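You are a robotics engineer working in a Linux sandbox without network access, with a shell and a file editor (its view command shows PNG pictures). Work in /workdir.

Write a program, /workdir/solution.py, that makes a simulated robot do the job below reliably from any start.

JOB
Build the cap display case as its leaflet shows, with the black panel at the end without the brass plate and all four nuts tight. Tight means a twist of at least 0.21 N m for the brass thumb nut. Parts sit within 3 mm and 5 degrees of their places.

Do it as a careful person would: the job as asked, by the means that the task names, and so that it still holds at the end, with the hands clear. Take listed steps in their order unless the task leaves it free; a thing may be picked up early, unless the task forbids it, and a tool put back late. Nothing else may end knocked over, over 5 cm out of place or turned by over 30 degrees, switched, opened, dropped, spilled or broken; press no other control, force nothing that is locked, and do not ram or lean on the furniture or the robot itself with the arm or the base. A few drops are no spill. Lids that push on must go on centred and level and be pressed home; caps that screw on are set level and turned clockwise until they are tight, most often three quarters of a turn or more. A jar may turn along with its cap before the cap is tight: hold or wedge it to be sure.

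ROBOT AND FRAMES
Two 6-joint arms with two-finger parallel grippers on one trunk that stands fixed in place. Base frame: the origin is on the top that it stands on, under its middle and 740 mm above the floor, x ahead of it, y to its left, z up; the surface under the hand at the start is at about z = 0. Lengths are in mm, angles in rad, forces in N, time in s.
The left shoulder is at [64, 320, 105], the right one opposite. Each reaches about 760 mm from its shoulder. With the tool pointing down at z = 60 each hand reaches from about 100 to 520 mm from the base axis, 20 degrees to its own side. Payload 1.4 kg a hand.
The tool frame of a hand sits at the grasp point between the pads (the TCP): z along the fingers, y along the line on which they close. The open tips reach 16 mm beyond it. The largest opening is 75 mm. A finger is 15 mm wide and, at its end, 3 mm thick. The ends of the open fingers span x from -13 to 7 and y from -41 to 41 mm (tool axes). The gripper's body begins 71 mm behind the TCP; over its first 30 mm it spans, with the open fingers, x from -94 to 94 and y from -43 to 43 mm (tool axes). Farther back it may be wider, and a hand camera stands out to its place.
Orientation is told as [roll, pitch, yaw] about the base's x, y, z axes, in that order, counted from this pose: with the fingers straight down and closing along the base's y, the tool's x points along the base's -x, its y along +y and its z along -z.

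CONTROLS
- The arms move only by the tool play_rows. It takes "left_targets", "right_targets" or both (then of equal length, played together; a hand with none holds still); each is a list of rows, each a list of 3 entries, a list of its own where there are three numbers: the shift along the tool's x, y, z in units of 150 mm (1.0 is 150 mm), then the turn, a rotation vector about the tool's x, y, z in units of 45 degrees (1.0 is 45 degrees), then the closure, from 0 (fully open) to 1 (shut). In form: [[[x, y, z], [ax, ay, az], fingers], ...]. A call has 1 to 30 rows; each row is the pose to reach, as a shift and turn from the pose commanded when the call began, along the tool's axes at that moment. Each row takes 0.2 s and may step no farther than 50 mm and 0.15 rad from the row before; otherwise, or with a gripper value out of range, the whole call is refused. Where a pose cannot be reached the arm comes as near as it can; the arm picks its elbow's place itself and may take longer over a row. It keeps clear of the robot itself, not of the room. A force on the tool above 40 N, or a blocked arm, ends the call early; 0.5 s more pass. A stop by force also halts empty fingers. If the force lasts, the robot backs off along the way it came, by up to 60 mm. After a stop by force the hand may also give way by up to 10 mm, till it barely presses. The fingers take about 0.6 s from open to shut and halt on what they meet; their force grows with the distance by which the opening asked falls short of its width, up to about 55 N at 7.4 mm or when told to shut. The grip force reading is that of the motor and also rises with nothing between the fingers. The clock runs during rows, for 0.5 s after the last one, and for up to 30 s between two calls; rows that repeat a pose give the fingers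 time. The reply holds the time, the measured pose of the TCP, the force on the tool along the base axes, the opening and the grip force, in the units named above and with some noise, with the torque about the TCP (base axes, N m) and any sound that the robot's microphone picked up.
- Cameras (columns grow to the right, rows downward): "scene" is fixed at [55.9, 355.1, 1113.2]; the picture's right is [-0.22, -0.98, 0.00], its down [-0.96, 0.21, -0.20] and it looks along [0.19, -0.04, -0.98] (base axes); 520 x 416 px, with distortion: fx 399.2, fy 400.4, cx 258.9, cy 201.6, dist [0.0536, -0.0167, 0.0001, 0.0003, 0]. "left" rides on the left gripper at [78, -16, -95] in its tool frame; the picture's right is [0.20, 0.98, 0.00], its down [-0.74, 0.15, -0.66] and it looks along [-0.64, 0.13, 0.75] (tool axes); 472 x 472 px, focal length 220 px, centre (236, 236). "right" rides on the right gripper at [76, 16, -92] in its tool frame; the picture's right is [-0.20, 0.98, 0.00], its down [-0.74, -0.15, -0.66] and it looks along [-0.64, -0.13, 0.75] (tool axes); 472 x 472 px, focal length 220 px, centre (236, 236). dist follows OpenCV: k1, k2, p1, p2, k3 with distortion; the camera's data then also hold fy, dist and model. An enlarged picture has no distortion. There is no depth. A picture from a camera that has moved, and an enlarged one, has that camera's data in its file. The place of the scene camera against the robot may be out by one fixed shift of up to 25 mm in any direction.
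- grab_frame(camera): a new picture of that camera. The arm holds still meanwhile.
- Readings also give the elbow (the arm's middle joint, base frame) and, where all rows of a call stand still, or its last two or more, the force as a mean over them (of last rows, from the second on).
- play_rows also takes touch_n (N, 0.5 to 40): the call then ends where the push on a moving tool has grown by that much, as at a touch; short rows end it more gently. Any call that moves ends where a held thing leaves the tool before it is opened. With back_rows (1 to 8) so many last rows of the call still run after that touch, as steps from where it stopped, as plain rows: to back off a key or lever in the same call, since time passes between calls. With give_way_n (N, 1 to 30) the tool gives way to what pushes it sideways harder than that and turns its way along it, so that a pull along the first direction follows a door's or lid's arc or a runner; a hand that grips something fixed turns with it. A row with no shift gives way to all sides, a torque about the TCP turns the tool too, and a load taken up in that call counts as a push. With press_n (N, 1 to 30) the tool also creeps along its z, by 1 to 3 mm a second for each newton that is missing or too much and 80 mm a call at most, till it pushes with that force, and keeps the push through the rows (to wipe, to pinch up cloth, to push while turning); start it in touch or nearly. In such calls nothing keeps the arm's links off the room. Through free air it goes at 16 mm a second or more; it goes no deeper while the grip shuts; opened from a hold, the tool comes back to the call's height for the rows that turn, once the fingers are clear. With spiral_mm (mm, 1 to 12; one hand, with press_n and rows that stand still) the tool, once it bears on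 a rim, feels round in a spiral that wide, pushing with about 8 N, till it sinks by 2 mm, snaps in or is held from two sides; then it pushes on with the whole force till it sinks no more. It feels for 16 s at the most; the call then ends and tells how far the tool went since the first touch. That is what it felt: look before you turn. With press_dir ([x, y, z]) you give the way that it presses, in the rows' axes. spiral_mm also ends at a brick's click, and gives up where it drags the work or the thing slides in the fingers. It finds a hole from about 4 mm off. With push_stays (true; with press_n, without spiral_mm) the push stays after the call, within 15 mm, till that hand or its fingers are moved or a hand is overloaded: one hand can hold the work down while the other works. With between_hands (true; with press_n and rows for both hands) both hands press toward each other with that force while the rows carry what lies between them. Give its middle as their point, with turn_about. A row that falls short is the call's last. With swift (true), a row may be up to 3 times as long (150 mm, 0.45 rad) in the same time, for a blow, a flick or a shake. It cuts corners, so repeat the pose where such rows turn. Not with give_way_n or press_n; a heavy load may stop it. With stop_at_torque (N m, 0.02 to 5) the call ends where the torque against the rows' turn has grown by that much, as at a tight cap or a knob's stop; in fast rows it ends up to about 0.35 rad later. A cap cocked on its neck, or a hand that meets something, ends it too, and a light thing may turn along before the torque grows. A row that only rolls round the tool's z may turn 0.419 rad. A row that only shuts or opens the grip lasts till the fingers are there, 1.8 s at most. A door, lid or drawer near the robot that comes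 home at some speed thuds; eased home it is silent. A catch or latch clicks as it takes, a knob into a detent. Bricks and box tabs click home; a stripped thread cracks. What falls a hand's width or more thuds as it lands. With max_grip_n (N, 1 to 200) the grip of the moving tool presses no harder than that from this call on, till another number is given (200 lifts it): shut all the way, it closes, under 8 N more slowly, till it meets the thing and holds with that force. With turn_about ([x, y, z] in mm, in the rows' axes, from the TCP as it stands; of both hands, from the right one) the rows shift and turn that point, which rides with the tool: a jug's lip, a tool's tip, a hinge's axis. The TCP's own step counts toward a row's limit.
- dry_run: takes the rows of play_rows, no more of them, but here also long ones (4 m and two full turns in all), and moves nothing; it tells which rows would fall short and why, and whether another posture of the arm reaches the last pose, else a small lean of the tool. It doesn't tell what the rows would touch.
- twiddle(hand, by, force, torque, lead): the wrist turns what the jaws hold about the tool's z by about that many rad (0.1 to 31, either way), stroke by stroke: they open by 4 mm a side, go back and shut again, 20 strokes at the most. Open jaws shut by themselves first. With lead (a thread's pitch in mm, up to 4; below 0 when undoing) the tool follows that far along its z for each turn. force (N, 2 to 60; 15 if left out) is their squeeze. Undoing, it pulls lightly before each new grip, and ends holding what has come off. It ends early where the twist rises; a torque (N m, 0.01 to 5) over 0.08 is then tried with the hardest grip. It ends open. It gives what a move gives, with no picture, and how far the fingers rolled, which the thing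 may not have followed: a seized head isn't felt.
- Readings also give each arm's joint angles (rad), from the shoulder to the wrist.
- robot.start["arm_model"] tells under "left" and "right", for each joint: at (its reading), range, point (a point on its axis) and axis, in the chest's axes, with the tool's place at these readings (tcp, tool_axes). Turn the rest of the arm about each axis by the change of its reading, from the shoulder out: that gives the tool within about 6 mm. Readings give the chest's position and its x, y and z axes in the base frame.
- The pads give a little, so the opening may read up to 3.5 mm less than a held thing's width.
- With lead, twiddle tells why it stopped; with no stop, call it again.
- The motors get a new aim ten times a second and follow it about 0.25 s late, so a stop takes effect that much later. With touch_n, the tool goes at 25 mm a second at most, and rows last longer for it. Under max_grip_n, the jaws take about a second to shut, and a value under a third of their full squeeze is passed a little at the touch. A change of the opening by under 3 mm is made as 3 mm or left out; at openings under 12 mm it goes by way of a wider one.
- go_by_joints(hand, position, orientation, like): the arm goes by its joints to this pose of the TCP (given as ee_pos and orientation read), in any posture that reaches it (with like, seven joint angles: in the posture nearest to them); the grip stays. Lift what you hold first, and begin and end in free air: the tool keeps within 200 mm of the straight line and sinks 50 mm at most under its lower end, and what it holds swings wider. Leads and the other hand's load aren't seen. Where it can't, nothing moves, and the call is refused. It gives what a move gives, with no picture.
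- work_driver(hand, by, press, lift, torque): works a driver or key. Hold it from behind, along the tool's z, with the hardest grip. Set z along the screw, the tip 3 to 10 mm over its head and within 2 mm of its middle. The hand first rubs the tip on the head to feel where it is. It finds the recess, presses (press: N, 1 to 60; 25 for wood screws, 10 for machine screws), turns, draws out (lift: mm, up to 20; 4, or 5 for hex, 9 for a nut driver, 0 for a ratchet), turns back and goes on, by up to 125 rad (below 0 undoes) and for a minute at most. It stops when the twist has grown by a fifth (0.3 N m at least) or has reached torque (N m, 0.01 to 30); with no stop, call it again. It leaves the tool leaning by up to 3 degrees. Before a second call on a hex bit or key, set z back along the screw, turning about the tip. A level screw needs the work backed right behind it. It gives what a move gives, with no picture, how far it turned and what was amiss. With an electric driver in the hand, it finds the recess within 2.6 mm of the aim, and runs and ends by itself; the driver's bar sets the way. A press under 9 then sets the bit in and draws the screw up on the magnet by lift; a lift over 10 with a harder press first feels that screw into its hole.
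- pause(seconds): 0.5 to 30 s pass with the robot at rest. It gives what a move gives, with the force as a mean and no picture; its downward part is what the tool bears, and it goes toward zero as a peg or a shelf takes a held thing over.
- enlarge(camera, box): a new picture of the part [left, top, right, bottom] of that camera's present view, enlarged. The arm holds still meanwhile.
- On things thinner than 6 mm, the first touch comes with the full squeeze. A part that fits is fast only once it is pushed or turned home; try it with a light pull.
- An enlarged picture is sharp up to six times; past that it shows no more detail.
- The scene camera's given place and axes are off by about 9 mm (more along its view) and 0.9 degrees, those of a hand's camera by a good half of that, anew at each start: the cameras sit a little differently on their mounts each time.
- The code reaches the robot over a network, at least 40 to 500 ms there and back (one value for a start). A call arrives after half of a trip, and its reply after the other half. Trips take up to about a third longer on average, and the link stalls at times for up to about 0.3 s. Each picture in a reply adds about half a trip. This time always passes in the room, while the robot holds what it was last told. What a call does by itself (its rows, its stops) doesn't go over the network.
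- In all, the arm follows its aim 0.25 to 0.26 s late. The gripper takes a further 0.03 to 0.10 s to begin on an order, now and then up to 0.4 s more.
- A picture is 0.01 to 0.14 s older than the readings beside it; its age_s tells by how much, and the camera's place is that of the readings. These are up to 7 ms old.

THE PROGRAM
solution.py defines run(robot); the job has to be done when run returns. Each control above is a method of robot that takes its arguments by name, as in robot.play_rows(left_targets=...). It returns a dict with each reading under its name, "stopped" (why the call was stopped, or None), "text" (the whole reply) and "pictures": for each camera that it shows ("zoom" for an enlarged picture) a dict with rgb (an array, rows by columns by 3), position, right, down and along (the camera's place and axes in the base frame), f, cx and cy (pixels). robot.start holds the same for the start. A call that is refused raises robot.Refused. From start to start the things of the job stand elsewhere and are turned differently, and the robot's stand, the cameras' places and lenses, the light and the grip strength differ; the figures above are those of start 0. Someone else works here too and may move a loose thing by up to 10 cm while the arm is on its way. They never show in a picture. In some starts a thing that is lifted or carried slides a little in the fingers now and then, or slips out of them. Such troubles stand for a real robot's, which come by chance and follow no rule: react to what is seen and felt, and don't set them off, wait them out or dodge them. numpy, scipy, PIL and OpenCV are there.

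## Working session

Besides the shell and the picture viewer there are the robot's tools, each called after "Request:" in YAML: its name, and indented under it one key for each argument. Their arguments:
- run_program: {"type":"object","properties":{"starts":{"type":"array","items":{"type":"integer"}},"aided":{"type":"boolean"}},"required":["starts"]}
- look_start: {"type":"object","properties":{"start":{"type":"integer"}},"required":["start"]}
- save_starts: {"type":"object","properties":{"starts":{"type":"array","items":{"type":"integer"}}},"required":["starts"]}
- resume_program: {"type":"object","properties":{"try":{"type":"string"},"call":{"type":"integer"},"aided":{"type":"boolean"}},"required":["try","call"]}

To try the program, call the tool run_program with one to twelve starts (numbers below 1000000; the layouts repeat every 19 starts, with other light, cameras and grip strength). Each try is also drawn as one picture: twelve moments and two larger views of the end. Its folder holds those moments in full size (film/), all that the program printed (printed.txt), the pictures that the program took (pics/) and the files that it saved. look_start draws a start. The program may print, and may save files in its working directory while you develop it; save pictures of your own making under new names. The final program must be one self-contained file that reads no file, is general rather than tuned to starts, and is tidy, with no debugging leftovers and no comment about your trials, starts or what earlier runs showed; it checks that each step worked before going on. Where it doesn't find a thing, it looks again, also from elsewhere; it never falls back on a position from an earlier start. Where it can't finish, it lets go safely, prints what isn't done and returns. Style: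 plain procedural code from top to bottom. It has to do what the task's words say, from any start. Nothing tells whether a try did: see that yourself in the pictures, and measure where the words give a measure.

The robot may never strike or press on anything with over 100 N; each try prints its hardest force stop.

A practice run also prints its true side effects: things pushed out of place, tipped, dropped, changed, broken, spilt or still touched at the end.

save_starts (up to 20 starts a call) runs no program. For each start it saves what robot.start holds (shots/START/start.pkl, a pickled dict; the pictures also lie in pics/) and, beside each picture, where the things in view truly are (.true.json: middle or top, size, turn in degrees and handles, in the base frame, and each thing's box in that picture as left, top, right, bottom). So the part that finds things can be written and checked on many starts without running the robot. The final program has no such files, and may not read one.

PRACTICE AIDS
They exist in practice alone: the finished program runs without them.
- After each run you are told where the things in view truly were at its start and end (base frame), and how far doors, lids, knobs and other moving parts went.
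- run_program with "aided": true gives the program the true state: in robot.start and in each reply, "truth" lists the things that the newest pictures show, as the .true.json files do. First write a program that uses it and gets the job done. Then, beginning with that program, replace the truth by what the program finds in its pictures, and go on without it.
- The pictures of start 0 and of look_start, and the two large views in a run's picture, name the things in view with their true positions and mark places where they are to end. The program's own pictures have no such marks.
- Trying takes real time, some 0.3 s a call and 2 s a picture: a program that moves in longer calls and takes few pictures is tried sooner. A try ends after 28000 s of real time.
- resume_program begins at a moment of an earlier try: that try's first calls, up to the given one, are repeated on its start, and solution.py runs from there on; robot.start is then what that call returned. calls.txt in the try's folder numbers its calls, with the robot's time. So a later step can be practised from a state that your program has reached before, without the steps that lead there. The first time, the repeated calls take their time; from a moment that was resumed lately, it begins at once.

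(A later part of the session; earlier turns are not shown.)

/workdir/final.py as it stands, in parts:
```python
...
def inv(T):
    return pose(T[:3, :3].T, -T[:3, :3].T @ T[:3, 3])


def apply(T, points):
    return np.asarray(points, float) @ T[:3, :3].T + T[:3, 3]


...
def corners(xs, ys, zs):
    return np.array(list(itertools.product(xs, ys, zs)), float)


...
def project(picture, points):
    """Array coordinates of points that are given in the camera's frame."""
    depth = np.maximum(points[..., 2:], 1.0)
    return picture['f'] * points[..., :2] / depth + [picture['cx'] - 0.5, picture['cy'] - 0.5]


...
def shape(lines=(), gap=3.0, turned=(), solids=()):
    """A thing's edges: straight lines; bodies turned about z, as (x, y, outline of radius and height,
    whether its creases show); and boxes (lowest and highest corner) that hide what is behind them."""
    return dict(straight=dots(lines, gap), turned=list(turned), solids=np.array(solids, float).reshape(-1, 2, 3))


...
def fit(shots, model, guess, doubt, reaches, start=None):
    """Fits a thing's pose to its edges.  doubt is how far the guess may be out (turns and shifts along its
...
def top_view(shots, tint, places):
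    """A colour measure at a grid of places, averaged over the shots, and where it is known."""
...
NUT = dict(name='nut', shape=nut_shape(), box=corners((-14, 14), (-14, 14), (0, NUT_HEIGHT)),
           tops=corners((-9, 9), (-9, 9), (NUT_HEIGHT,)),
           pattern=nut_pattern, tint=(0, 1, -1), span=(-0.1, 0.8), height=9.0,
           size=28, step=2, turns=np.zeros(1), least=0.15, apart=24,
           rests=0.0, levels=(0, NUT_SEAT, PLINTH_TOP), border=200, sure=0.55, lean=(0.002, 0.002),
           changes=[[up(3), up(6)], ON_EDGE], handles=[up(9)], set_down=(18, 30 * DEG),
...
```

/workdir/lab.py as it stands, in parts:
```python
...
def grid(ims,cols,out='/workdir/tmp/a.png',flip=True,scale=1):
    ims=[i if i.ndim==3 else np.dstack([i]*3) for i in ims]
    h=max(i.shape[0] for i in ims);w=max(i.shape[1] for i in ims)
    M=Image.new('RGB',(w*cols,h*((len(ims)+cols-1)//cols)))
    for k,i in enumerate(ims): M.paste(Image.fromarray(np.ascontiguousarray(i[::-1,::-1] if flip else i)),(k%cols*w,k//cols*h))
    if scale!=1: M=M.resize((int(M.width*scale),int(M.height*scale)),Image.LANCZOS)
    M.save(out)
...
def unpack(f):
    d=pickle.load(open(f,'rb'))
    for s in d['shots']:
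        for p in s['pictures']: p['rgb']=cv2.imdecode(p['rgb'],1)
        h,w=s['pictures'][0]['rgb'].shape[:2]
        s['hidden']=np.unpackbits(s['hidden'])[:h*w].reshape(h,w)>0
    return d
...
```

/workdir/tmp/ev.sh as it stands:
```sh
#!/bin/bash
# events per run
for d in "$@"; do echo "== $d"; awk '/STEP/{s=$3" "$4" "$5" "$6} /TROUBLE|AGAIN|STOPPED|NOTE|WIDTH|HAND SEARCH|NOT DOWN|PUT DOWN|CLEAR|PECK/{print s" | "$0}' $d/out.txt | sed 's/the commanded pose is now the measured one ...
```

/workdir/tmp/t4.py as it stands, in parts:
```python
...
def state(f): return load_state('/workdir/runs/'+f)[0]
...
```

Request:
run_program:
  starts: [70,72,75,78,79,81,83,84,85,87,88,90]

```text
start 70: the simulator could not run this start; take another

start 72: the program ran to its end; ended at 3443 s after 2187 calls; force stops 0; side effects: none; picture: runs/043_start72/film.png
truly, at the start (base frame, mm): case plinth middle [316.0, 210.0, 79.0], turned -93.0 degrees; slotted post middle [211.0, 615.0, 76.0], turned -69.0 degrees; slotted post middle [271.0, 637.0, 76.0], turned -69.0 degrees; slotted post middle [234.0, 555.0, 76.0], turned -69.0 degrees; slotted post middle [294.0, 577.0, 76.0], turned -69.0 degrees; short panel middle [338.0, 367.0, 67.0], turned -3.0 degrees; back panel middle [339.0, 406.0, 67.0], turned -3.0 degrees; long panel middle [341.0, 444.0, 67.0], turned -3.0 degrees; long panel middle [343.0, 482.0, 67.0], turned -3.0 degrees; cap block middle [471.0, 651.0, 41.0], turned -6.0 degrees; case lid middle [355.0, -55.0, 14.0], turned -90.0 degrees; brass thumb nut middle [100.0, -141.0, 7.0], turned -47.0 degrees; brass thumb nut middle [346.0, -302.0, 7.0], turned 102.0 degrees; brass thumb nut middle [415.0, -210.0,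 7.0], turned -163.0 degrees; brass thumb nut middle [296.0, -243.0, 7.0], turned -35.0 degrees; post holder middle [252.0, 596.0, 14.0], turned -69.0 degrees
truly, at the end (base frame, mm): case plinth middle [303.0, 94.0, 79.0], turned -76.0 degrees; slotted post middle [469.0, 35.0, 80.0], turned -168.0 degrees; slotted post middle [421.0, 225.0, 80.0], turned -75.0 degrees; slotted post middle [137.0, 154.0, 80.0], turned -166.0 degrees; slotted post middle [185.0, -36.0, 80.0], turned -166.0 degrees; short panel middle [161.0, 59.0, 84.0], turned -76.0 degrees; back panel middle [445.0, 130.0, 84.0], turned -76.0 degrees; long panel middle [326.0, 0.0, 84.0], turned 14.0 degrees; long panel middle [279.0, 190.0, 84.0], turned 14.0 degrees; cap block middle [338.0, 103.0, 65.0], turned -131.0 degrees; case lid middle [303.0, 93.0, 158.0], turned -76.0 degrees; brass thumb nut middle [185.0, -36.0, 154.0], turned -85.0 degrees; brass thumb nut middle [421.0, 225.0, 154.0], turned 28.0 degrees; brass thumb nut middle [138.0, 154.0, 154.0], turned 155.0 degrees; brass thumb nut middle [469.0, 35.0, 154.0], turned -21.0 degrees; thimble middle [235.0, -425.0, 11.0], turned -90.0 degrees
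The case is built and its four nuts are tight.
calls 2187 real 2627

start 75: the program ran to its end; ended at 3562 s after 2082 calls; force stops 0; side effects: none; picture: runs/043_start75/film.png
truly, at the start (base frame, mm): case plinth middle [326.0, 264.0, 79.0], turned -88.0 degrees; slotted post middle [156.0, 693.0, 76.0], turned -112.0 degrees; slotted post middle [215.0, 669.0, 76.0], turned -112.0 degrees; slotted post middle [132.0, 633.0, 76.0], turned -112.0 degrees; slotted post middle [192.0, 610.0, 76.0], turned -112.0 degrees; short panel middle [343.0, 418.0, 68.0], turned -1.0 degrees; back panel middle [343.0, 456.0, 68.0], turned -1.0 degrees; long panel middle [344.0, 494.0, 68.0], turned -1.0 degrees; long panel middle [344.0, 532.0, 68.0], turned -1.0 degrees; cap block middle [601.0, 604.0, 41.0], turned 22.0 degrees; case lid middle [308.0, -4.0, 14.0], turned -91.0 degrees; brass thumb nut middle [360.0, -249.0, 7.0], turned 117.0 degrees; brass thumb nut middle [275.0, -202.0, 7.0], turned 5.0 degrees; brass thumb nut middle [374.0, -305.0, 7.0], turned -91.0 degrees; brass thumb nut middle [386.0, -181.0, 7.0], turned -45.0 degrees; post holder middle [174.0, 651.0, 14.0], turned -112.0 degrees
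truly, at the end (base frame, mm): case plinth middle [322.0, 92.0, 79.0], turned -77.0 degrees; slotted post middle [442.0, 221.0, 80.0], turned -167.0 degrees; slotted post middle [202.0, -37.0, 80.0], turned 104.0 degrees; slotted post middle [487.0, 29.0, 80.0], turned 103.0 degrees; slotted post middle [157.0, 154.0, 80.0], turned 103.0 degrees; short panel middle [179.0, 59.0, 84.0], turned -77.0 degrees; back panel middle [464.0, 126.0, 84.0], turned -77.0 degrees; long panel middle [345.0, -4.0, 84.0], turned 13.0 degrees; long panel middle [299.0, 187.0, 84.0], turned 13.0 degrees; cap block middle [357.0, 100.0, 65.0], turned 36.0 degrees; case lid middle [322.0, 91.0, 158.0], turned -77.0 degrees; brass thumb nut middle [158.0, 153.0, 154.0], turned 78.0 degrees; brass thumb nut middle [203.0, -37.0, 154.0], turned -45.0 degrees; brass thumb nut middle [442.0, 221.0, 154.0], turned -103.0 degrees; brass thumb nut middle [487.0, 30.0, 154.0], turned -35.0 degrees; cotton reel middle [235.0, -450.0, 21.0], turned 90.0 degrees
The case is built and its four nuts are tight.
calls 2082 real 2690

start 78: the program ran to its end; ended at 3146 s after 1997 calls; force stops 0; side effects: none; picture: runs/043_start78/film.png
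truly, at the start (base frame, mm): case plinth middle [336.0, 219.0, 79.0], turned -92.0 degrees; slotted post middle [102.0, 525.0, 76.0], turned -61.0 degrees; slotted post middle [158.0, 555.0, 76.0], turned -61.0 degrees; slotted post middle [133.0, 469.0, 76.0], turned -61.0 degrees; slotted post middle [189.0, 499.0, 76.0], turned -61.0 degrees; short panel middle [421.0, 378.0, 67.0], turned -2.0 degrees; back panel middle [423.0, 417.0, 67.0], turned -2.0 degrees; long panel middle [425.0, 455.0, 67.0], turned -2.0 degrees; long panel middle [426.0, 493.0, 67.0], turned -2.0 degrees; cap block middle [491.0, 610.0, 41.0], turned -180.0 degrees; case lid middle [280.0, -79.0, 14.0], turned 84.0 degrees; brass thumb nut middle [201.0, -282.0, 7.0], turned 46.0 degrees; brass thumb nut middle [321.0, -269.0, 7.0], turned 44.0 degrees; brass thumb nut middle [384.0, -329.0, 7.0], turned -127.0 degrees; brass thumb nut middle [491.0, -252.0, 7.0], turned 0.0 degrees; post holder middle [145.0, 512.0, 14.0], turned -61.0 degrees
truly, at the end (base frame, mm): case plinth middle [311.0, 100.0, 79.0], turned -77.0 degrees; slotted post middle [476.0, 38.0, 80.0], turned -79.0 degrees; slotted post middle [148.0, 163.0, 80.0], turned -167.0 degrees; slotted post middle [191.0, -28.0, 80.0], turned -167.0 degrees; slotted post middle [432.0, 228.0, 80.0], turned -76.0 degrees; short panel middle [169.0, 68.0, 84.0], turned -77.0 degrees; back panel middle [454.0, 133.0, 84.0], turned -77.0 degrees; long panel middle [333.0, 5.0, 84.0], turned 13.0 degrees; long panel middle [290.0, 195.0, 84.0], turned 13.0 degrees; cap block middle [347.0, 108.0, 65.0], turned -169.0 degrees; case lid middle [313.0, 100.0, 158.0], turned 103.0 degrees; brass thumb nut middle [147.0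, 163.0, 154.0], turned 15.0 degrees; brass thumb nut middle [191.0, -28.0, 154.0], turned -1.0 degrees; brass thumb nut middle [476.0, 38.0, 154.0], turned -160.0 degrees; brass thumb nut middle [432.0, 229.0, 154.0], turned -6.0 degrees; post holder middle [145.0, 512.0, 14.0], turned -61.0 degrees
The case is built and its four nuts are tight.
calls 1997 real 2394

start 79: the program ran to its end; ended at 3686 s after 2001 calls; force stops 0; side effects: none; picture: runs/043_start79/film.png
truly, at the start (base frame, mm): case plinth middle [332.0, 221.0, 79.0], turned -88.0 degrees; slotted post middle [143.0, 631.0, 76.0], turned -104.0 degrees; slotted post middle [205.0, 615.0, 76.0], turned -104.0 degrees; slotted post middle [128.0, 569.0, 76.0], turned -104.0 degrees; slotted post middle [190.0, 553.0, 76.0], turned -104.0 degrees; short panel middle [350.0, 376.0, 68.0], turned 3.0 degrees; back panel middle [348.0, 414.0, 68.0], turned 3.0 degrees; long panel middle [346.0, 452.0, 68.0], turned 3.0 degrees; long panel middle [344.0, 490.0, 68.0], turned 3.0 degrees; cap block middle [369.0, 616.0, 41.0], turned -65.0 degrees; case lid middle [336.0, -40.0, 14.0], turned -89.0 degrees; brass thumb nut middle [266.0, -344.0, 7.0], turned -29.0 degrees; brass thumb nut middle [247.0, -203.0, 7.0], turned 135.0 degrees; brass thumb nut middle [315.0, -238.0, 7.0], turned 91.0 degrees; brass thumb nut middle [564.0, -258.0, 7.0], turned -128.0 degrees; post holder middle [166.0, 592.0, 14.0], turned -104.0 degrees
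truly, at the end (base frame, mm): case plinth middle [307.0, 97.0, 79.0], turned -76.0 degrees; slotted post middle [425.0, 228.0, 80.0], turned -165.0 degrees; slotted post middle [190.0, -34.0, 80.0], turned 103.0 degrees; slotted post middle [473.0, 38.0, 80.0], turned 105.0 degrees; slotted post middle [142.0, 157.0, 80.0], turned 104.0 degrees; short panel middle [166.0, 63.0, 84.0], turned -76.0 degrees; back panel middle [449.0, 134.0, 84.0], turned -76.0 degrees; long panel middle [332.0, 1.0, 84.0], turned 14.0 degrees; long panel middle [283.0, 192.0, 84.0], turned 14.0 degrees; cap block middle [341.0, 106.0, 65.0], turned -168.0 degrees; case lid middle [307.0, 96.0, 158.0], turned -76.0 degrees; brass thumb nut middle [190.0, -34.0, 154.0], turned -72.0 degrees; brass thumb nut middle [473.0, 38.0, 154.0], turned 146.0 degrees; brass thumb nut middle [142.0, 156.0, 154.0], turned 65.0 degrees; brass thumb nut middle [425.0, 228.0, 154.0], turned -142.0 degrees; thimble middle [235.0, -425.0, 11.0], turned -90.0 degrees
The case is built and its four nuts are tight.
calls 2001 real 2714

start 81: the program ran to its end; ended at 3936 s after 2190 calls; force stops 0; side effects: none; picture: runs/043_start81/film.png
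truly, at the start (base frame, mm): case plinth middle [306.0, 211.0, 79.0], turned -93.0 degrees; slotted post middle [208.0, 630.0, 76.0], turned -102.0 degrees; slotted post middle [270.0, 617.0, 76.0], turned -102.0 degrees; slotted post middle [195.0, 567.0, 76.0], turned -102.0 degrees; slotted post middle [257.0, 554.0, 76.0], turned -102.0 degrees; short panel middle [347.0, 373.0, 68.0], turned 3.0 degrees; back panel middle [345.0, 411.0, 68.0], turned 3.0 degrees; long panel middle [343.0, 449.0, 68.0], turned 3.0 degrees; long panel middle [341.0, 487.0, 68.0], turned 3.0 degrees; cap block middle [596.0, 588.0, 41.0], turned -102.0 degrees; case lid middle [352.0, -44.0, 14.0], turned -90.0 degrees; brass thumb nut middle [319.0, -300.0, 7.0], turned 172.0 degrees; brass thumb nut middle [302.0, -245.0, 7.0], turned 147.0 degrees; brass thumb nut middle [451.0, -296.0, 7.0], turned -11.0 degrees; brass thumb nut middle [502.0, -217.0, 7.0], turned 62.0 degrees; button tin middle [388.0, -425.0, 13.0], turned -90.0 degrees
truly, at the end (base frame, mm): case plinth middle [309.0, 97.0, 79.0], turned -76.0 degrees; slotted post middle [190.0, -33.0, 80.0], turned 104.0 degrees; slotted post middle [429.0, 226.0, 80.0], turned -76.0 degrees; slotted post middle [475.0, 35.0, 80.0], turned -166.0 degrees; slotted post middle [145.0, 158.0, 80.0], turned -165.0 degrees; short panel middle [168.0, 63.0, 84.0], turned -77.0 degrees; back panel middle [452.0, 131.0, 84.0], turned -76.0 degrees; long panel middle [332.0, 1.0, 84.0], turned 13.0 degrees; long panel middle [288.0, 192.0, 84.0], turned 13.0 degrees; cap block middle [343.0, 104.0, 65.0], turned -91.0 degrees; case lid middle [311.0, 96.0, 158.0], turned -77.0 degrees; brass thumb nut middle [145.0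, 158.0, 154.0], turned 143.0 degrees; brass thumb nut middle [191.0, -33.0, 154.0], turned 118.0 degrees; brass thumb nut middle [428.0, 226.0, 154.0], turned -12.0 degrees; brass thumb nut middle [474.0, 36.0, 154.0], turned 68.0 degrees; thimble middle [235.0, -425.0, 11.0], turned -90.0 degrees
The case is built and its four nuts are tight.
calls 2190 real 2864

start 83: the program ran to its end; ended at 3201 s after 2089 calls; force stops 0; side effects: none; picture: runs/043_start83/film.png
truly, at the start (base frame, mm): case plinth middle [333.0, 198.0, 79.0], turned -91.0 degrees; slotted post middle [217.0, 629.0, 76.0], turned -71.0 degrees; slotted post middle [277.0, 650.0, 76.0], turned -71.0 degrees; slotted post middle [237.0, 569.0, 76.0], turned -71.0 degrees; slotted post middle [298.0, 590.0, 76.0], turned -71.0 degrees; short panel middle [285.0, 362.0, 68.0], turned 9.0 degrees; back panel middle [279.0, 399.0, 68.0], turned 9.0 degrees; long panel middle [274.0, 437.0, 68.0], turned 9.0 degrees; long panel middle [268.0, 474.0, 68.0], turned 9.0 degrees; cap block middle [551.0, 614.0, 41.0], turned 73.0 degrees; case lid middle [355.0, -55.0, 14.0], turned -90.0 degrees; brass thumb nut middle [127.0, -173.0, 7.0], turned -16.0 degrees; brass thumb nut middle [243.0, -233.0, 7.0], turned 14.0 degrees; brass thumb nut middle [341.0, -272.0, 7.0], turned 23.0 degrees; brass thumb nut middle [501.0, -227.0, 7.0], turned 118.0 degrees; button tin middle [388.0, -425.0, 13.0], turned -90.0 degrees
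truly, at the end (base frame, mm): case plinth middle [299.0, 91.0, 79.0], turned -75.0 degrees; slotted post middle [133.0, 149.0, 80.0], turned -166.0 degrees; slotted post middle [183.0, -41.0, 80.0], turned -165.0 degrees; slotted post middle [466.0, 33.0, 80.0], turned -165.0 degrees; slotted post middle [416.0, 223.0, 80.0], turned -75.0 degrees; short panel middle [158.0, 55.0, 84.0], turned -75.0 degrees; back panel middle [440.0, 129.0, 84.0], turned -75.0 degrees; long panel middle [325.0, -4.0, 84.0], turned 15.0 degrees; long panel middle [275.0, 186.0, 84.0], turned 15.0 degrees; cap block middle [334.0, 100.0, 65.0], turned 91.0 degrees; case lid middle [301.0, 91.0, 158.0], turned -75.0 degrees; brass thumb nut middle [183.0, -41.0, 154.0], turned -21.0 degrees; brass thumb nut middle [466.0, 34.0, 154.0], turned 4.0 degrees; brass thumb nut middle [133.0, 148.0, 154.0], turned -8.0 degrees; brass thumb nut middle [416.0, 223.0, 154.0], turned 120.0 degrees; thimble middle [235.0, -425.0, 11.0], turned -90.0 degrees
The case is built and its four nuts are tight.
calls 2089 real 2474

start 84: the program ran to its end; ended at 3307 s after 2072 calls; force stops 0; side effects: none; picture: runs/043_start84/film.png
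truly, at the start (base frame, mm): case plinth middle [348.0, 262.0, 79.0], turned -89.0 degrees; slotted post middle [149.0, 686.0, 76.0], turned -90.0 degrees; slotted post middle [213.0, 686.0, 76.0], turned -90.0 degrees; slotted post middle [149.0, 622.0, 76.0], turned -90.0 degrees; slotted post middle [213.0, 622.0, 76.0], turned -90.0 degrees; short panel middle [267.0, 423.0, 68.0], turned -1.0 degrees; back panel middle [268.0, 461.0, 68.0], turned -1.0 degrees; long panel middle [269.0, 499.0, 68.0], turned -1.0 degrees; long panel middle [270.0, 537.0, 68.0], turned -1.0 degrees; cap block middle [381.0, 663.0, 41.0], turned -32.0 degrees; case lid middle [321.0, -7.0, 14.0], turned -88.0 degrees; brass thumb nut middle [247.0, -200.0, 7.0], turned -2.0 degrees; brass thumb nut middle [445.0, -204.0, 7.0], turned -166.0 degrees; brass thumb nut middle [354.0, -211.0, 7.0], turned 78.0 degrees; brass thumb nut middle [462.0, -277.0, 7.0], turned 8.0 degrees; button tin middle [388.0, -375.0, 13.0], turned -90.0 degrees
truly, at the end (base frame, mm): case plinth middle [327.0, 100.0, 79.0], turned -75.0 degrees; slotted post middle [443.0, 232.0, 80.0], turned -165.0 degrees; slotted post middle [161.0, 156.0, 80.0], turned -166.0 degrees; slotted post middle [212.0, -33.0, 80.0], turned 104.0 degrees; slotted post middle [494.0, 43.0, 80.0], turned -164.0 degrees; short panel middle [186.0, 62.0, 84.0], turned -75.0 degrees; back panel middle [468.0, 138.0, 84.0], turned -75.0 degrees; long panel middle [353.0, 5.0, 84.0], turned 15.0 degrees; long panel middle [302.0, 194.0, 84.0], turned 15.0 degrees; cap block middle [361.0, 109.0, 65.0], turned -155.0 degrees; case lid middle [327.0, 98.0, 158.0], turned -75.0 degrees; brass thumb nut middle [443.0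, 232.0, 154.0], turned -6.0 degrees; brass thumb nut middle [161.0, 156.0, 154.0], turned 174.0 degrees; brass thumb nut middle [212.0, -33.0, 154.0], turned 38.0 degrees; brass thumb nut middle [494.0, 43.0, 154.0], turned 17.0 degrees; cotton reel middle [295.0, -450.0, 21.0], turned 90.0 degrees
The case is built and its four nuts are tight.
calls 2072 real 2510

start 85: the program ran to its end; ended at 3025 s after 1955 calls; force stops 0; side effects: none; picture: runs/043_start85/film.png
truly, at the start (base frame, mm): case plinth middle [332.0, 215.0, 79.0], turned -89.0 degrees; slotted post middle [302.0, 639.0, 76.0], turned -102.0 degrees; slotted post middle [364.0, 626.0, 76.0], turned -102.0 degrees; slotted post middle [289.0, 576.0, 76.0], turned -102.0 degrees; slotted post middle [351.0, 563.0, 76.0], turned -102.0 degrees; short panel middle [315.0, 374.0, 68.0], turned 0.0 degrees; back panel middle [315.0, 412.0, 68.0], turned 0.0 degrees; long panel middle [315.0, 450.0, 68.0], turned 0.0 degrees; long panel middle [315.0, 488.0, 68.0], turned 0.0 degrees; cap block middle [526.0, 604.0, 41.0], turned 16.0 degrees; case lid middle [341.0, -66.0, 14.0], turned -90.0 degrees; brass thumb nut middle [244.0, -225.0, 7.0], turned 1.0 degrees; brass thumb nut middle [383.0, -239.0, 7.0], turned 63.0 degrees; brass thumb nut middle [320.0, -326.0, 7.0], turned -29.0 degrees; brass thumb nut middle [519.0, -227.0, 7.0], turned 102.0 degrees; post holder middle [327.0, 601.0, 14.0], turned -102.0 degrees
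truly, at the end (base frame, mm): case plinth middle [327.0, 99.0, 79.0], turned -77.0 degrees; slotted post middle [163.0, 163.0, 80.0], turned -167.0 degrees; slotted post middle [207.0, -28.0, 80.0], turned -167.0 degrees; slotted post middle [491.0, 36.0, 80.0], turned -167.0 degrees; slotted post middle [448.0, 227.0, 80.0], turned -76.0 degrees; short panel middle [184.0, 68.0, 84.0], turned -77.0 degrees; back panel middle [469.0, 132.0, 84.0], turned -77.0 degrees; long panel middle [349.0, 3.0, 84.0], turned 13.0 degrees; long panel middle [306.0, 195.0, 84.0], turned 13.0 degrees; cap block middle [360.0, 106.0, 65.0], turned -163.0 degrees; case lid middle [328.0, 99.0, 158.0], turned -77.0 degrees; brass thumb nut middle [448.0, 227.0, 154.0], turned 124.0 degrees; brass thumb nut middle [163.0, 162.0, 154.0], turned 28.0 degrees; brass thumb nut middle [207.0, -29.0, 154.0], turned -69.0 degrees; brass thumb nut middle [491.0, 36.0, 154.0], turned 114.0 degrees; thimble middle [235.0, -425.0, 11.0], turned -90.0 degrees
The case is built and its four nuts are tight.
calls 1955 real 2325

start 87: the program ran to its end; ended at 3657 s after 2051 calls; force stops 0; side effects: none; picture: runs/043_start87/film.png
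truly, at the start (base frame, mm): case plinth middle [339.0, 157.0, 79.0], turned -92.0 degrees; slotted post middle [186.0, 575.0, 76.0], turned -91.0 degrees; slotted post middle [250.0, 575.0, 76.0], turned -91.0 degrees; slotted post middle [185.0, 511.0, 76.0], turned -91.0 degrees; slotted post middle [249.0, 511.0, 76.0], turned -91.0 degrees; short panel middle [307.0, 316.0, 67.0], turned 1.0 degrees; back panel middle [306.0, 348.0, 68.0], turned 1.0 degrees; long panel middle [306.0, 386.0, 68.0], turned 1.0 degrees; long panel middle [305.0, 424.0, 68.0], turned 1.0 degrees; cap block middle [402.0, 558.0, 41.0], turned 79.0 degrees; case lid middle [303.0, -107.0, 14.0], turned -93.0 degrees; brass thumb nut middle [248.0, -322.0, 7.0], turned 23.0 degrees; brass thumb nut middle [268.0, -267.0, 7.0], turned 108.0 degrees; brass thumb nut middle [351.0, -283.0, 7.0], turned 93.0 degrees; brass thumb nut middle [513.0, -262.0, 7.0], turned -65.0 degrees; panel holder middle [306.0, 369.0, 14.0], turned -89.0 degrees
truly, at the end (base frame, mm): case plinth middle [318.0, 93.0, 79.0], turned -76.0 degrees; slotted post middle [483.0, 32.0, 80.0], turned -166.0 degrees; slotted post middle [153.0, 153.0, 80.0], turned -168.0 degrees; slotted post middle [199.0, -38.0, 80.0], turned -166.0 degrees; slotted post middle [437.0, 223.0, 80.0], turned -76.0 degrees; short panel middle [176.0, 58.0, 84.0], turned -76.0 degrees; back panel middle [460.0, 128.0, 84.0], turned -76.0 degrees; long panel middle [342.0, -3.0, 84.0], turned 14.0 degrees; long panel middle [295.0, 188.0, 84.0], turned 14.0 degrees; cap block middle [352.0, 102.0, 65.0], turned -31.0 degrees; case lid middle [319.0, 92.0, 158.0], turned -76.0 degrees; brass thumb nut middle [153.0,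 153.0, 154.0], turned -5.0 degrees; brass thumb nut middle [200.0, -37.0, 154.0], turned 66.0 degrees; brass thumb nut middle [483.0, 32.0, 154.0], turned 94.0 degrees; brass thumb nut middle [436.0, 223.0, 154.0], turned -64.0 degrees; thimble middle [235.0, -475.0, 11.0], turned -90.0 degrees
The case is built and its four nuts are tight.
calls 2051 real 2739

start 88: the program ran to its end; ended at 3318 s after 2087 calls; force stops 0; side effects: none; picture: runs/043_start88/film.png
truly, at the start (base frame, mm): case plinth middle [344.0, 214.0, 79.0], turned -91.0 degrees; slotted post middle [146.0, 609.0, 76.0], turned -85.0 degrees; slotted post middle [210.0, 615.0, 76.0], turned -85.0 degrees; slotted post middle [152.0, 545.0, 76.0], turned -85.0 degrees; slotted post middle [216.0, 551.0, 76.0], turned -85.0 degrees; short panel middle [263.0, 373.0, 68.0], turned 0.0 degrees; back panel middle [263.0, 411.0, 68.0], turned 0.0 degrees; long panel middle [263.0, 449.0, 68.0], turned 0.0 degrees; long panel middle [264.0, 487.0, 68.0], turned 0.0 degrees; cap block middle [535.0, 551.0, 41.0], turned 25.0 degrees; case lid middle [307.0, -54.0, 14.0], turned -85.0 degrees; brass thumb nut middle [218.0, -300.0, 7.0], turned -153.0 degrees; brass thumb nut middle [278.0, -297.0, 7.0], turned 139.0 degrees; brass thumb nut middle [511.0, -137.0, 7.0], turned -4.0 degrees; brass thumb nut middle [388.0, -235.0, 7.0], turned 134.0 degrees; post holder middle [181.0, 580.0, 14.0], turned -85.0 degrees
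truly, at the end (base frame, mm): case plinth middle [309.0, 94.0, 79.0], turned -76.0 degrees; slotted post middle [475.0, 34.0, 80.0], turned -165.0 degrees; slotted post middle [144.0, 154.0, 80.0], turned -167.0 degrees; slotted post middle [192.0, -37.0, 80.0], turned -166.0 degrees; slotted post middle [427.0, 225.0, 80.0], turned -76.0 degrees; short panel middle [168.0, 59.0, 84.0], turned -76.0 degrees; back panel middle [451.0, 131.0, 84.0], turned -76.0 degrees; long panel middle [333.0, -1.0, 84.0], turned 14.0 degrees; long panel middle [286.0, 189.0, 84.0], turned 14.0 degrees; cap block middle [344.0, 102.0, 65.0], turned -110.0 degrees; case lid middle [309.0, 94.0, 158.0], turned -76.0 degrees; brass thumb nut middle [192.0, -36.0, 154.0], turned 165.0 degrees; brass thumb nut middle [144.0, 154.0, 154.0], turned 116.0 degrees; brass thumb nut middle [427.0, 225.0, 154.0], turned -12.0 degrees; brass thumb nut middle [475.0, 35.0, 154.0], turned 169.0 degrees; thimble middle [235.0, -425.0, 11.0], turned -90.0 degrees
The case is built and its four nuts are tight.
calls 2087 real 2559

start 90: the program ran to its end; ended at 3374 s after 2174 calls; force stops 0; side effects: none; picture: runs/043_start90/film.png
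truly, at the start (base frame, mm): case plinth middle [324.0, 225.0, 79.0], turned -91.0 degrees; slotted post middle [264.0, 624.0, 76.0], turned -104.0 degrees; slotted post middle [327.0, 609.0, 76.0], turned -104.0 degrees; slotted post middle [249.0, 562.0, 76.0], turned -104.0 degrees; slotted post middle [311.0, 547.0, 76.0], turned -104.0 degrees; short panel middle [355.0, 373.0, 68.0], turned 0.0 degrees; back panel middle [355.0, 411.0, 68.0], turned 0.0 degrees; long panel middle [355.0, 449.0, 68.0], turned 0.0 degrees; long panel middle [355.0, 487.0, 68.0], turned 0.0 degrees; cap block middle [439.0, 587.0, 41.0], turned 91.0 degrees; case lid middle [338.0, -42.0, 14.0], turned -95.0 degrees; brass thumb nut middle [284.0, -330.0, 7.0], turned -23.0 degrees; brass thumb nut middle [330.0, -252.0, 7.0], turned 173.0 degrees; brass thumb nut middle [397.0, -229.0, 7.0], turned -159.0 degrees; brass thumb nut middle [528.0, -324.0, 7.0], turned 150.0 degrees; post holder middle [288.0, 586.0, 14.0], turned -104.0 degrees
truly, at the end (base frame, mm): case plinth middle [321.0, 100.0, 79.0], turned -75.0 degrees; slotted post middle [206.0, -32.0, 80.0], turned 106.0 degrees; slotted post middle [438.0, 232.0, 80.0], turned -74.0 degrees; slotted post middle [489.0, 43.0, 80.0], turned -165.0 degrees; slotted post middle [156.0, 157.0, 80.0], turned -166.0 degrees; short panel middle [181.0, 63.0, 84.0], turned -75.0 degrees; back panel middle [464.0, 138.0, 84.0], turned -75.0 degrees; long panel middle [348.0, 5.0, 84.0], turned 15.0 degrees; long panel middle [298.0, 194.0, 84.0], turned 15.0 degrees; cap block middle [356.0, 109.0, 65.0], turned -28.0 degrees; case lid middle [321.0, 99.0, 158.0], turned -75.0 degrees; brass thumb nut middle [206.0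, -32.0, 154.0], turned -69.0 degrees; brass thumb nut middle [156.0, 157.0, 154.0], turned -108.0 degrees; brass thumb nut middle [438.0, 232.0, 154.0], turned -76.0 degrees; brass thumb nut middle [488.0, 43.0, 154.0], turned -176.0 degrees; thimble middle [235.0, -425.0, 11.0], turned -90.0 degrees
The case is built and its four nuts are tight.
calls 2174 real 2540
```

```bash
cd /workdir; tmp/ev.sh runs/043_* | cut -c1-200; grep -h "plate" runs/04[13]_*/out.txt | awk '{print $3}' | cut -c1-5 | tr '\n' ' '; ls runs/043_start72/film
```

```text
== runs/043_start72
2 gathering the nuts | [585] TROUBLE the nut is no longer in its place
19 nut 4  | [2002] STOPPED play_rows stopped in row 2 (left hand): the held thing left the tool; 
19 nut 4  | [2003] AGAIN the arm was stopped in row 2 (left hand): the held thing left the tool; 
19 nut 4  | [2003] TROUBLE the arm was stopped in row 2 (left hand): the held thing left the tool; 
== runs/043_start75
== runs/043_start78
19 nut 4  | [1846] PECK (-0.3, 0)
== runs/043_start79
== runs/043_start81
2 gathering the nuts | [547] TROUBLE the nut is no longer in its place
9 post 4  | [1106] PECK (-0.3, 0)
9 post 4  | [1115] PECK (-1.8, 0)
== runs/043_start83
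2 gathering the nuts | [520] NOTE left hand out of reach, approached as far as the arm can row 1 (row 1: the arm would meet the robot's body; short by 5.0 mm and 0.0 rad)
17 nut 2  | [1636] PECK (-0.3, 0)
== runs/043_start84
16 nut 1  | [1418] PECK (-0.3, 0)
== runs/043_start85
== runs/043_start87
9 post 4  | [959] PECK (-0.3, 0)
16 nut 1  | [1388] PECK (-0.3, 0)
== runs/043_start88
16 nut 1  | [1398] AGAIN the thread does not take the nut
== runs/043_start90
2 gathering the nuts | [547] TROUBLE the nut is no longer in its place
0.395 0.326 0.132 0.267 0.306 0.346 0.325 0.323 0.296 0.374 0.342 0.263 0.333 0.353 0.239 0.291 0.230 0.303 0.382 0.373 0.278 00_0s.png
01_56s.png
02_160s.png
03_281s.png
04_446s.png
05_884s.png
06_1092s.png
07_1504s.png
08_1852s.png
09_2280s.png
10_3120s.png
11_3443s.png
```

View /workdir/runs/043_start72/film.png

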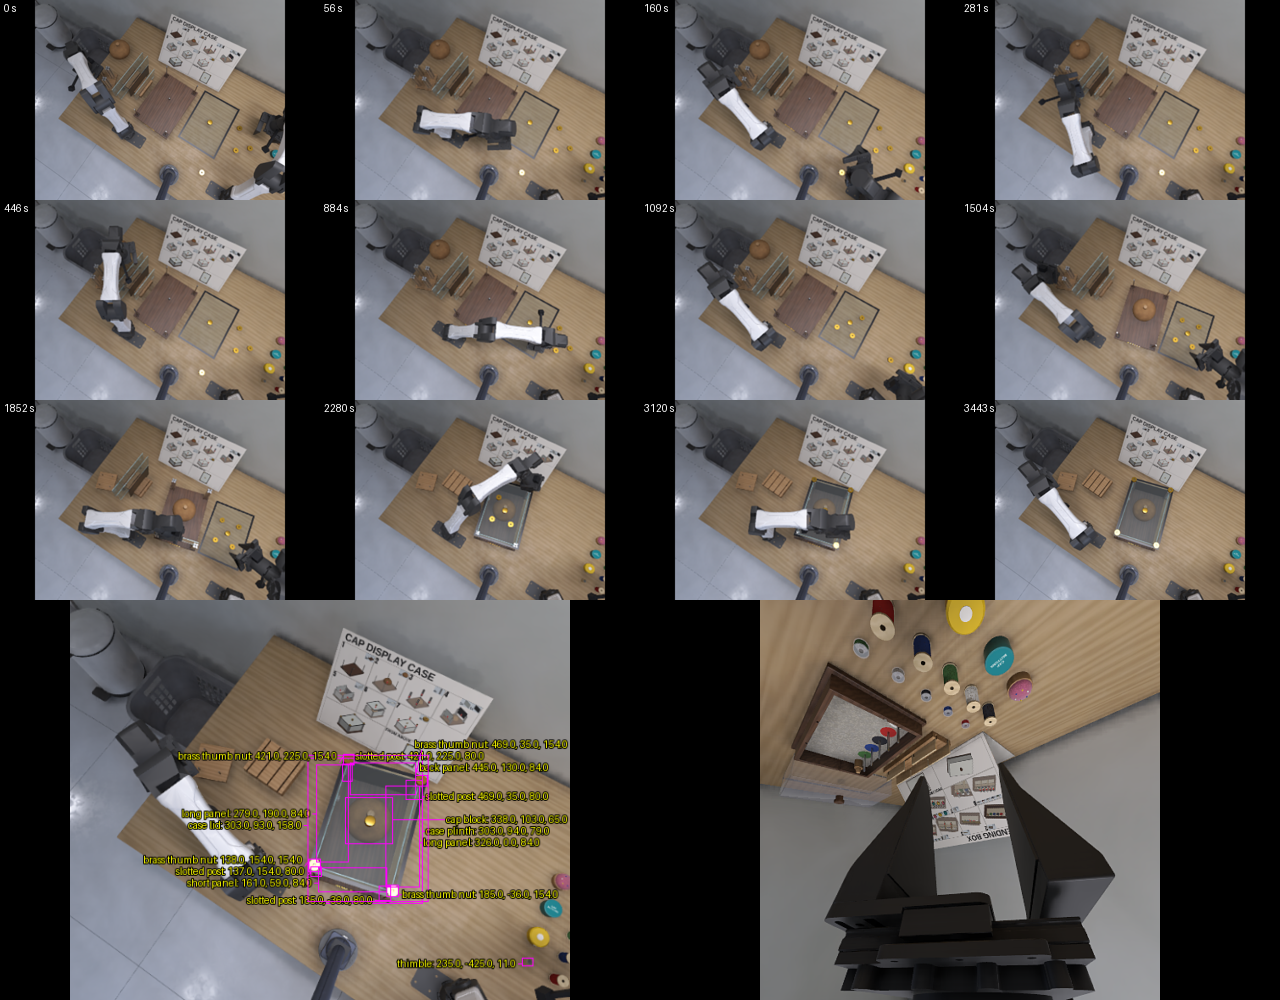

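```bash
cd /workdir; grep " plate" runs/0[2-4]*/out.txt | awk '{print $4, $5, $1}' | sort -n | head -8; cd tmp; cat > t18.py <<'E'
from t4 import *
import glob
ims=[]
for r in sys.argv[1:]:
    d=unpack(glob.glob(f'/workdir/runs/{r}/k*_plate.pkl')[0]); case=state(f'{r}/state1.pkl')['case']['pose']
    for s in d['shots']:
        p=s['pictures'][0]; c=apply(inv(s['eye']),apply(case,[(-164,0,15)])); u,v=project(p,c)[0]; rr=110*p['f']/c[0,2]
        M=np.array([[236/rr,0,236-u*236/rr],[0,236/rr,236-v*236/rr]]); ims.append(cv2.warpAffine(p['rgb'],M,(472,472),flags=cv2.INTER_CUBIC))
grid(ims,3)
E
python3 t18.py 041_start62 041_start59
```

```text
0.0  runs/027_start4/out.txt:[94]
0.4  runs/027_start5/out.txt:[92]
0.41333333333333333  runs/027_start4/out.txt:[182]
0.48  runs/027_start4/out.txt:[360]
0.6  runs/035_start55/out.txt:[92]
0.6  runs/035_start55/out.txt:[98]
0.88  runs/027_start5/out.txt:[181]
0.92  runs/027_start4/out.txt:[271]
```

View /workdir/tmp/a.png

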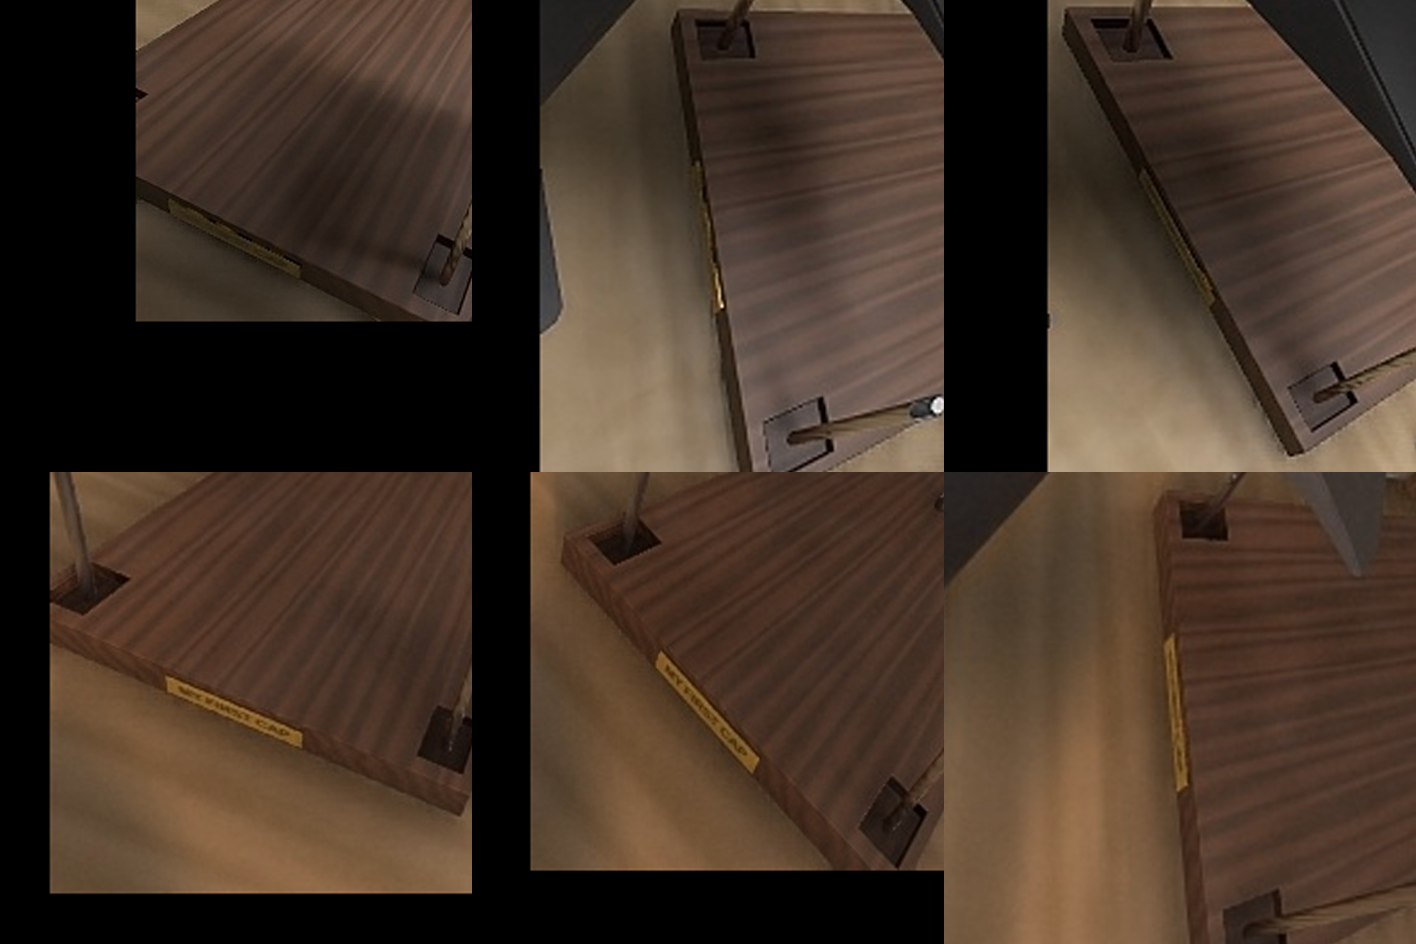

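```bash
cd /workdir/tmp; cat > t19.py <<'E'
from t4 import *
import glob,os
def con(shots,case,x0=-164.5,yc=0):
    spots = apply(case, corners((x0,), np.linspace(-60, 60, 25)+yc, (11, 15, 19)))
    y,k=top_view(shots, NUT['tint'], spots.reshape(25, 3, 3))
    return y[7:18].mean() - (y[:4].mean() + y[21:].mean()) / 2, k.mean()
out=[]
for f in sorted(glob.glob('/workdir/runs/0[34]*/k*_plate.pkl')):
    r=f.split('/')[3]
    if not os.path.exists(f'/workdir/runs/{r}/state1.pkl'): continue
    d=unpack(f); case=state(f'{r}/state1.pkl')['case']['pose']; S=d['shots']
    res=[]
    for x in 35,-35:
        peg=shape(turned=[(x,0,[(6,24),(6,42),(0,42)],True)])
        res.append(fit(S,peg,case,[0.001]*3+[1]*3,(3,2,1.5))[1])
    print(r,'plate %.2f'%con(S,case)[0],'single',np.round([con([s],case)[0] for s in S],2),'peg',np.round(res,2))
E
python3 t19.py
```

```text
032_start38 plate 0.28 single [0.42 0.24 0.28] peg [0.52 0.29]
032_start39 plate 0.21 single [0.25 0.26 0.13] peg [0.59 0.31]
032_start41 plate 0.37 single [0.39 0.41 0.32] peg [0.4  0.27]
032_start42 plate 0.25 single [-0.15  0.2   0.31] peg [0.31 0.27]
032_start44 plate 0.37 single [0.41 0.4  0.3 ] peg [0.48 0.21]
032_start45 plate 0.25 single [0.28 0.35 0.2 ] peg [0.38 0.23]
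032_start46 plate 0.24 single [0.39 0.26 0.21] peg [0.41 0.2 ]
032_start47 plate 0.29 single [0.31 0.05 0.26] peg [0.49 0.38]
032_start48 plate 0.29 single [0.31 0.35 0.23] peg [0.39 0.25]
032_start49 plate 0.37 single [0.39 0.39 0.33] peg [0.45 0.23]
032_start50 plate 0.34 single [0.35 0.38 0.29] peg [0.38 0.08]
032_start52 plate 0.27 single [0.41 0.43 0.22] peg [0.38 0.24]
035_start40 plate 0.27 single [0.29 0.32 0.21] peg [0.47 0.33]
035_start43 plate 0.26 single [0.19 0.44 0.28] peg [0.58 0.32]
035_start54 plate 0.31 single [0.36 0.39 0.23] peg [0.4  0.31]
035_start55 plate 0.32 single [-0.06 -0.17  0.32] peg [0.   0.32]
035_start55 plate 0.33 single [-0.06 -0.17  0.32  0.33 -0.15 -0.03] peg [0.   0.37]
035_start55 plate 0.31 single [-0.06 -0.17  0.32  0.33 -0.15 -0.03 -0.03  0.34  0.17] peg [0.33 0.39]
035_start58 plate 0.25 single [0.25 0.29 0.21] peg [0.55 0.2 ]
035_start61 plate 0.22 single [-0.12  0.2   0.27] peg [0.44 0.3 ]
035_start63 plate 0.36 single [0.4  0.37 0.32] peg [0.42 0.25]
035_start66 plate 0.30 single [0.32 0.19 0.29] peg [0.56 0.33]
035_start69 plate 0.42 single [0.43 0.47 0.36] peg [0.51 0.24]
035_start71 plate 0.31 single [0.45 0.43 0.22] peg [0.4  0.26]
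041_start59 plate 0.37 single [0.4  0.4  0.32] peg [0.39 0.27]
041_start60 plate 0.31 single [0.32 0.33 0.28] peg [0.41 0.22]
041_start62 plate 0.08 single [0.25 0.05 0.05] peg [0.53 0.32]
041_start64 plate 0.27 single [0.28 0.3  0.21] peg [0.49 0.16]
041_start65 plate 0.31 single [0.26 0.36 0.4 ] peg [0.23 0.24]
041_start67 plate 0.35 single [0.44 0.25 0.29] peg [0.36 0.22]
041_start73 plate 0.30 single [0.31 0.2  0.25] peg [0.43 0.23]
041_start74 plate 0.31 single [-0.04  0.44  0.28] peg [0.19 0.14]
041_start77 plate 0.27 single [0.28 0.37 0.25] peg [0.51 0.37]
041_start82 plate 0.35 single [0.37 0.41 0.28] peg [0.49 0.31]
043_start72 plate 0.33 single [0.33 0.37 0.28] peg [0.62 0.19]
043_start75 plate 0.25 single [ 0.44  0.39 -0.17] peg [0.53 0.28]
043_start78 plate 0.31 single [0.36 0.37 0.21] peg [0.56 0.33]
043_start79 plate 0.34 single [0.36 0.37 0.3 ] peg [0.62 0.29]
043_start81 plate 0.23 single [0.15 0.48 0.25] peg [0.61 0.35]
043_start83 plate 0.28 single [0.32 0.41 0.2 ] peg [0.43 0.35]
043_start84 plate 0.22 single [0.18 0.32 0.29] peg [0.59 0.21]
043_start85 plate 0.27 single [0.3  0.11 0.27] peg [0.57 0.15]
043_start87 plate 0.34 single [0.33 0.4  0.32] peg [0.54 0.49]
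043_start88 plate 0.36 single [0.38 0.39 0.31] peg [0.37 0.17]
043_start90 plate 0.25 single [0.41 0.26 0.19] peg [0.55 0.3 ]
```

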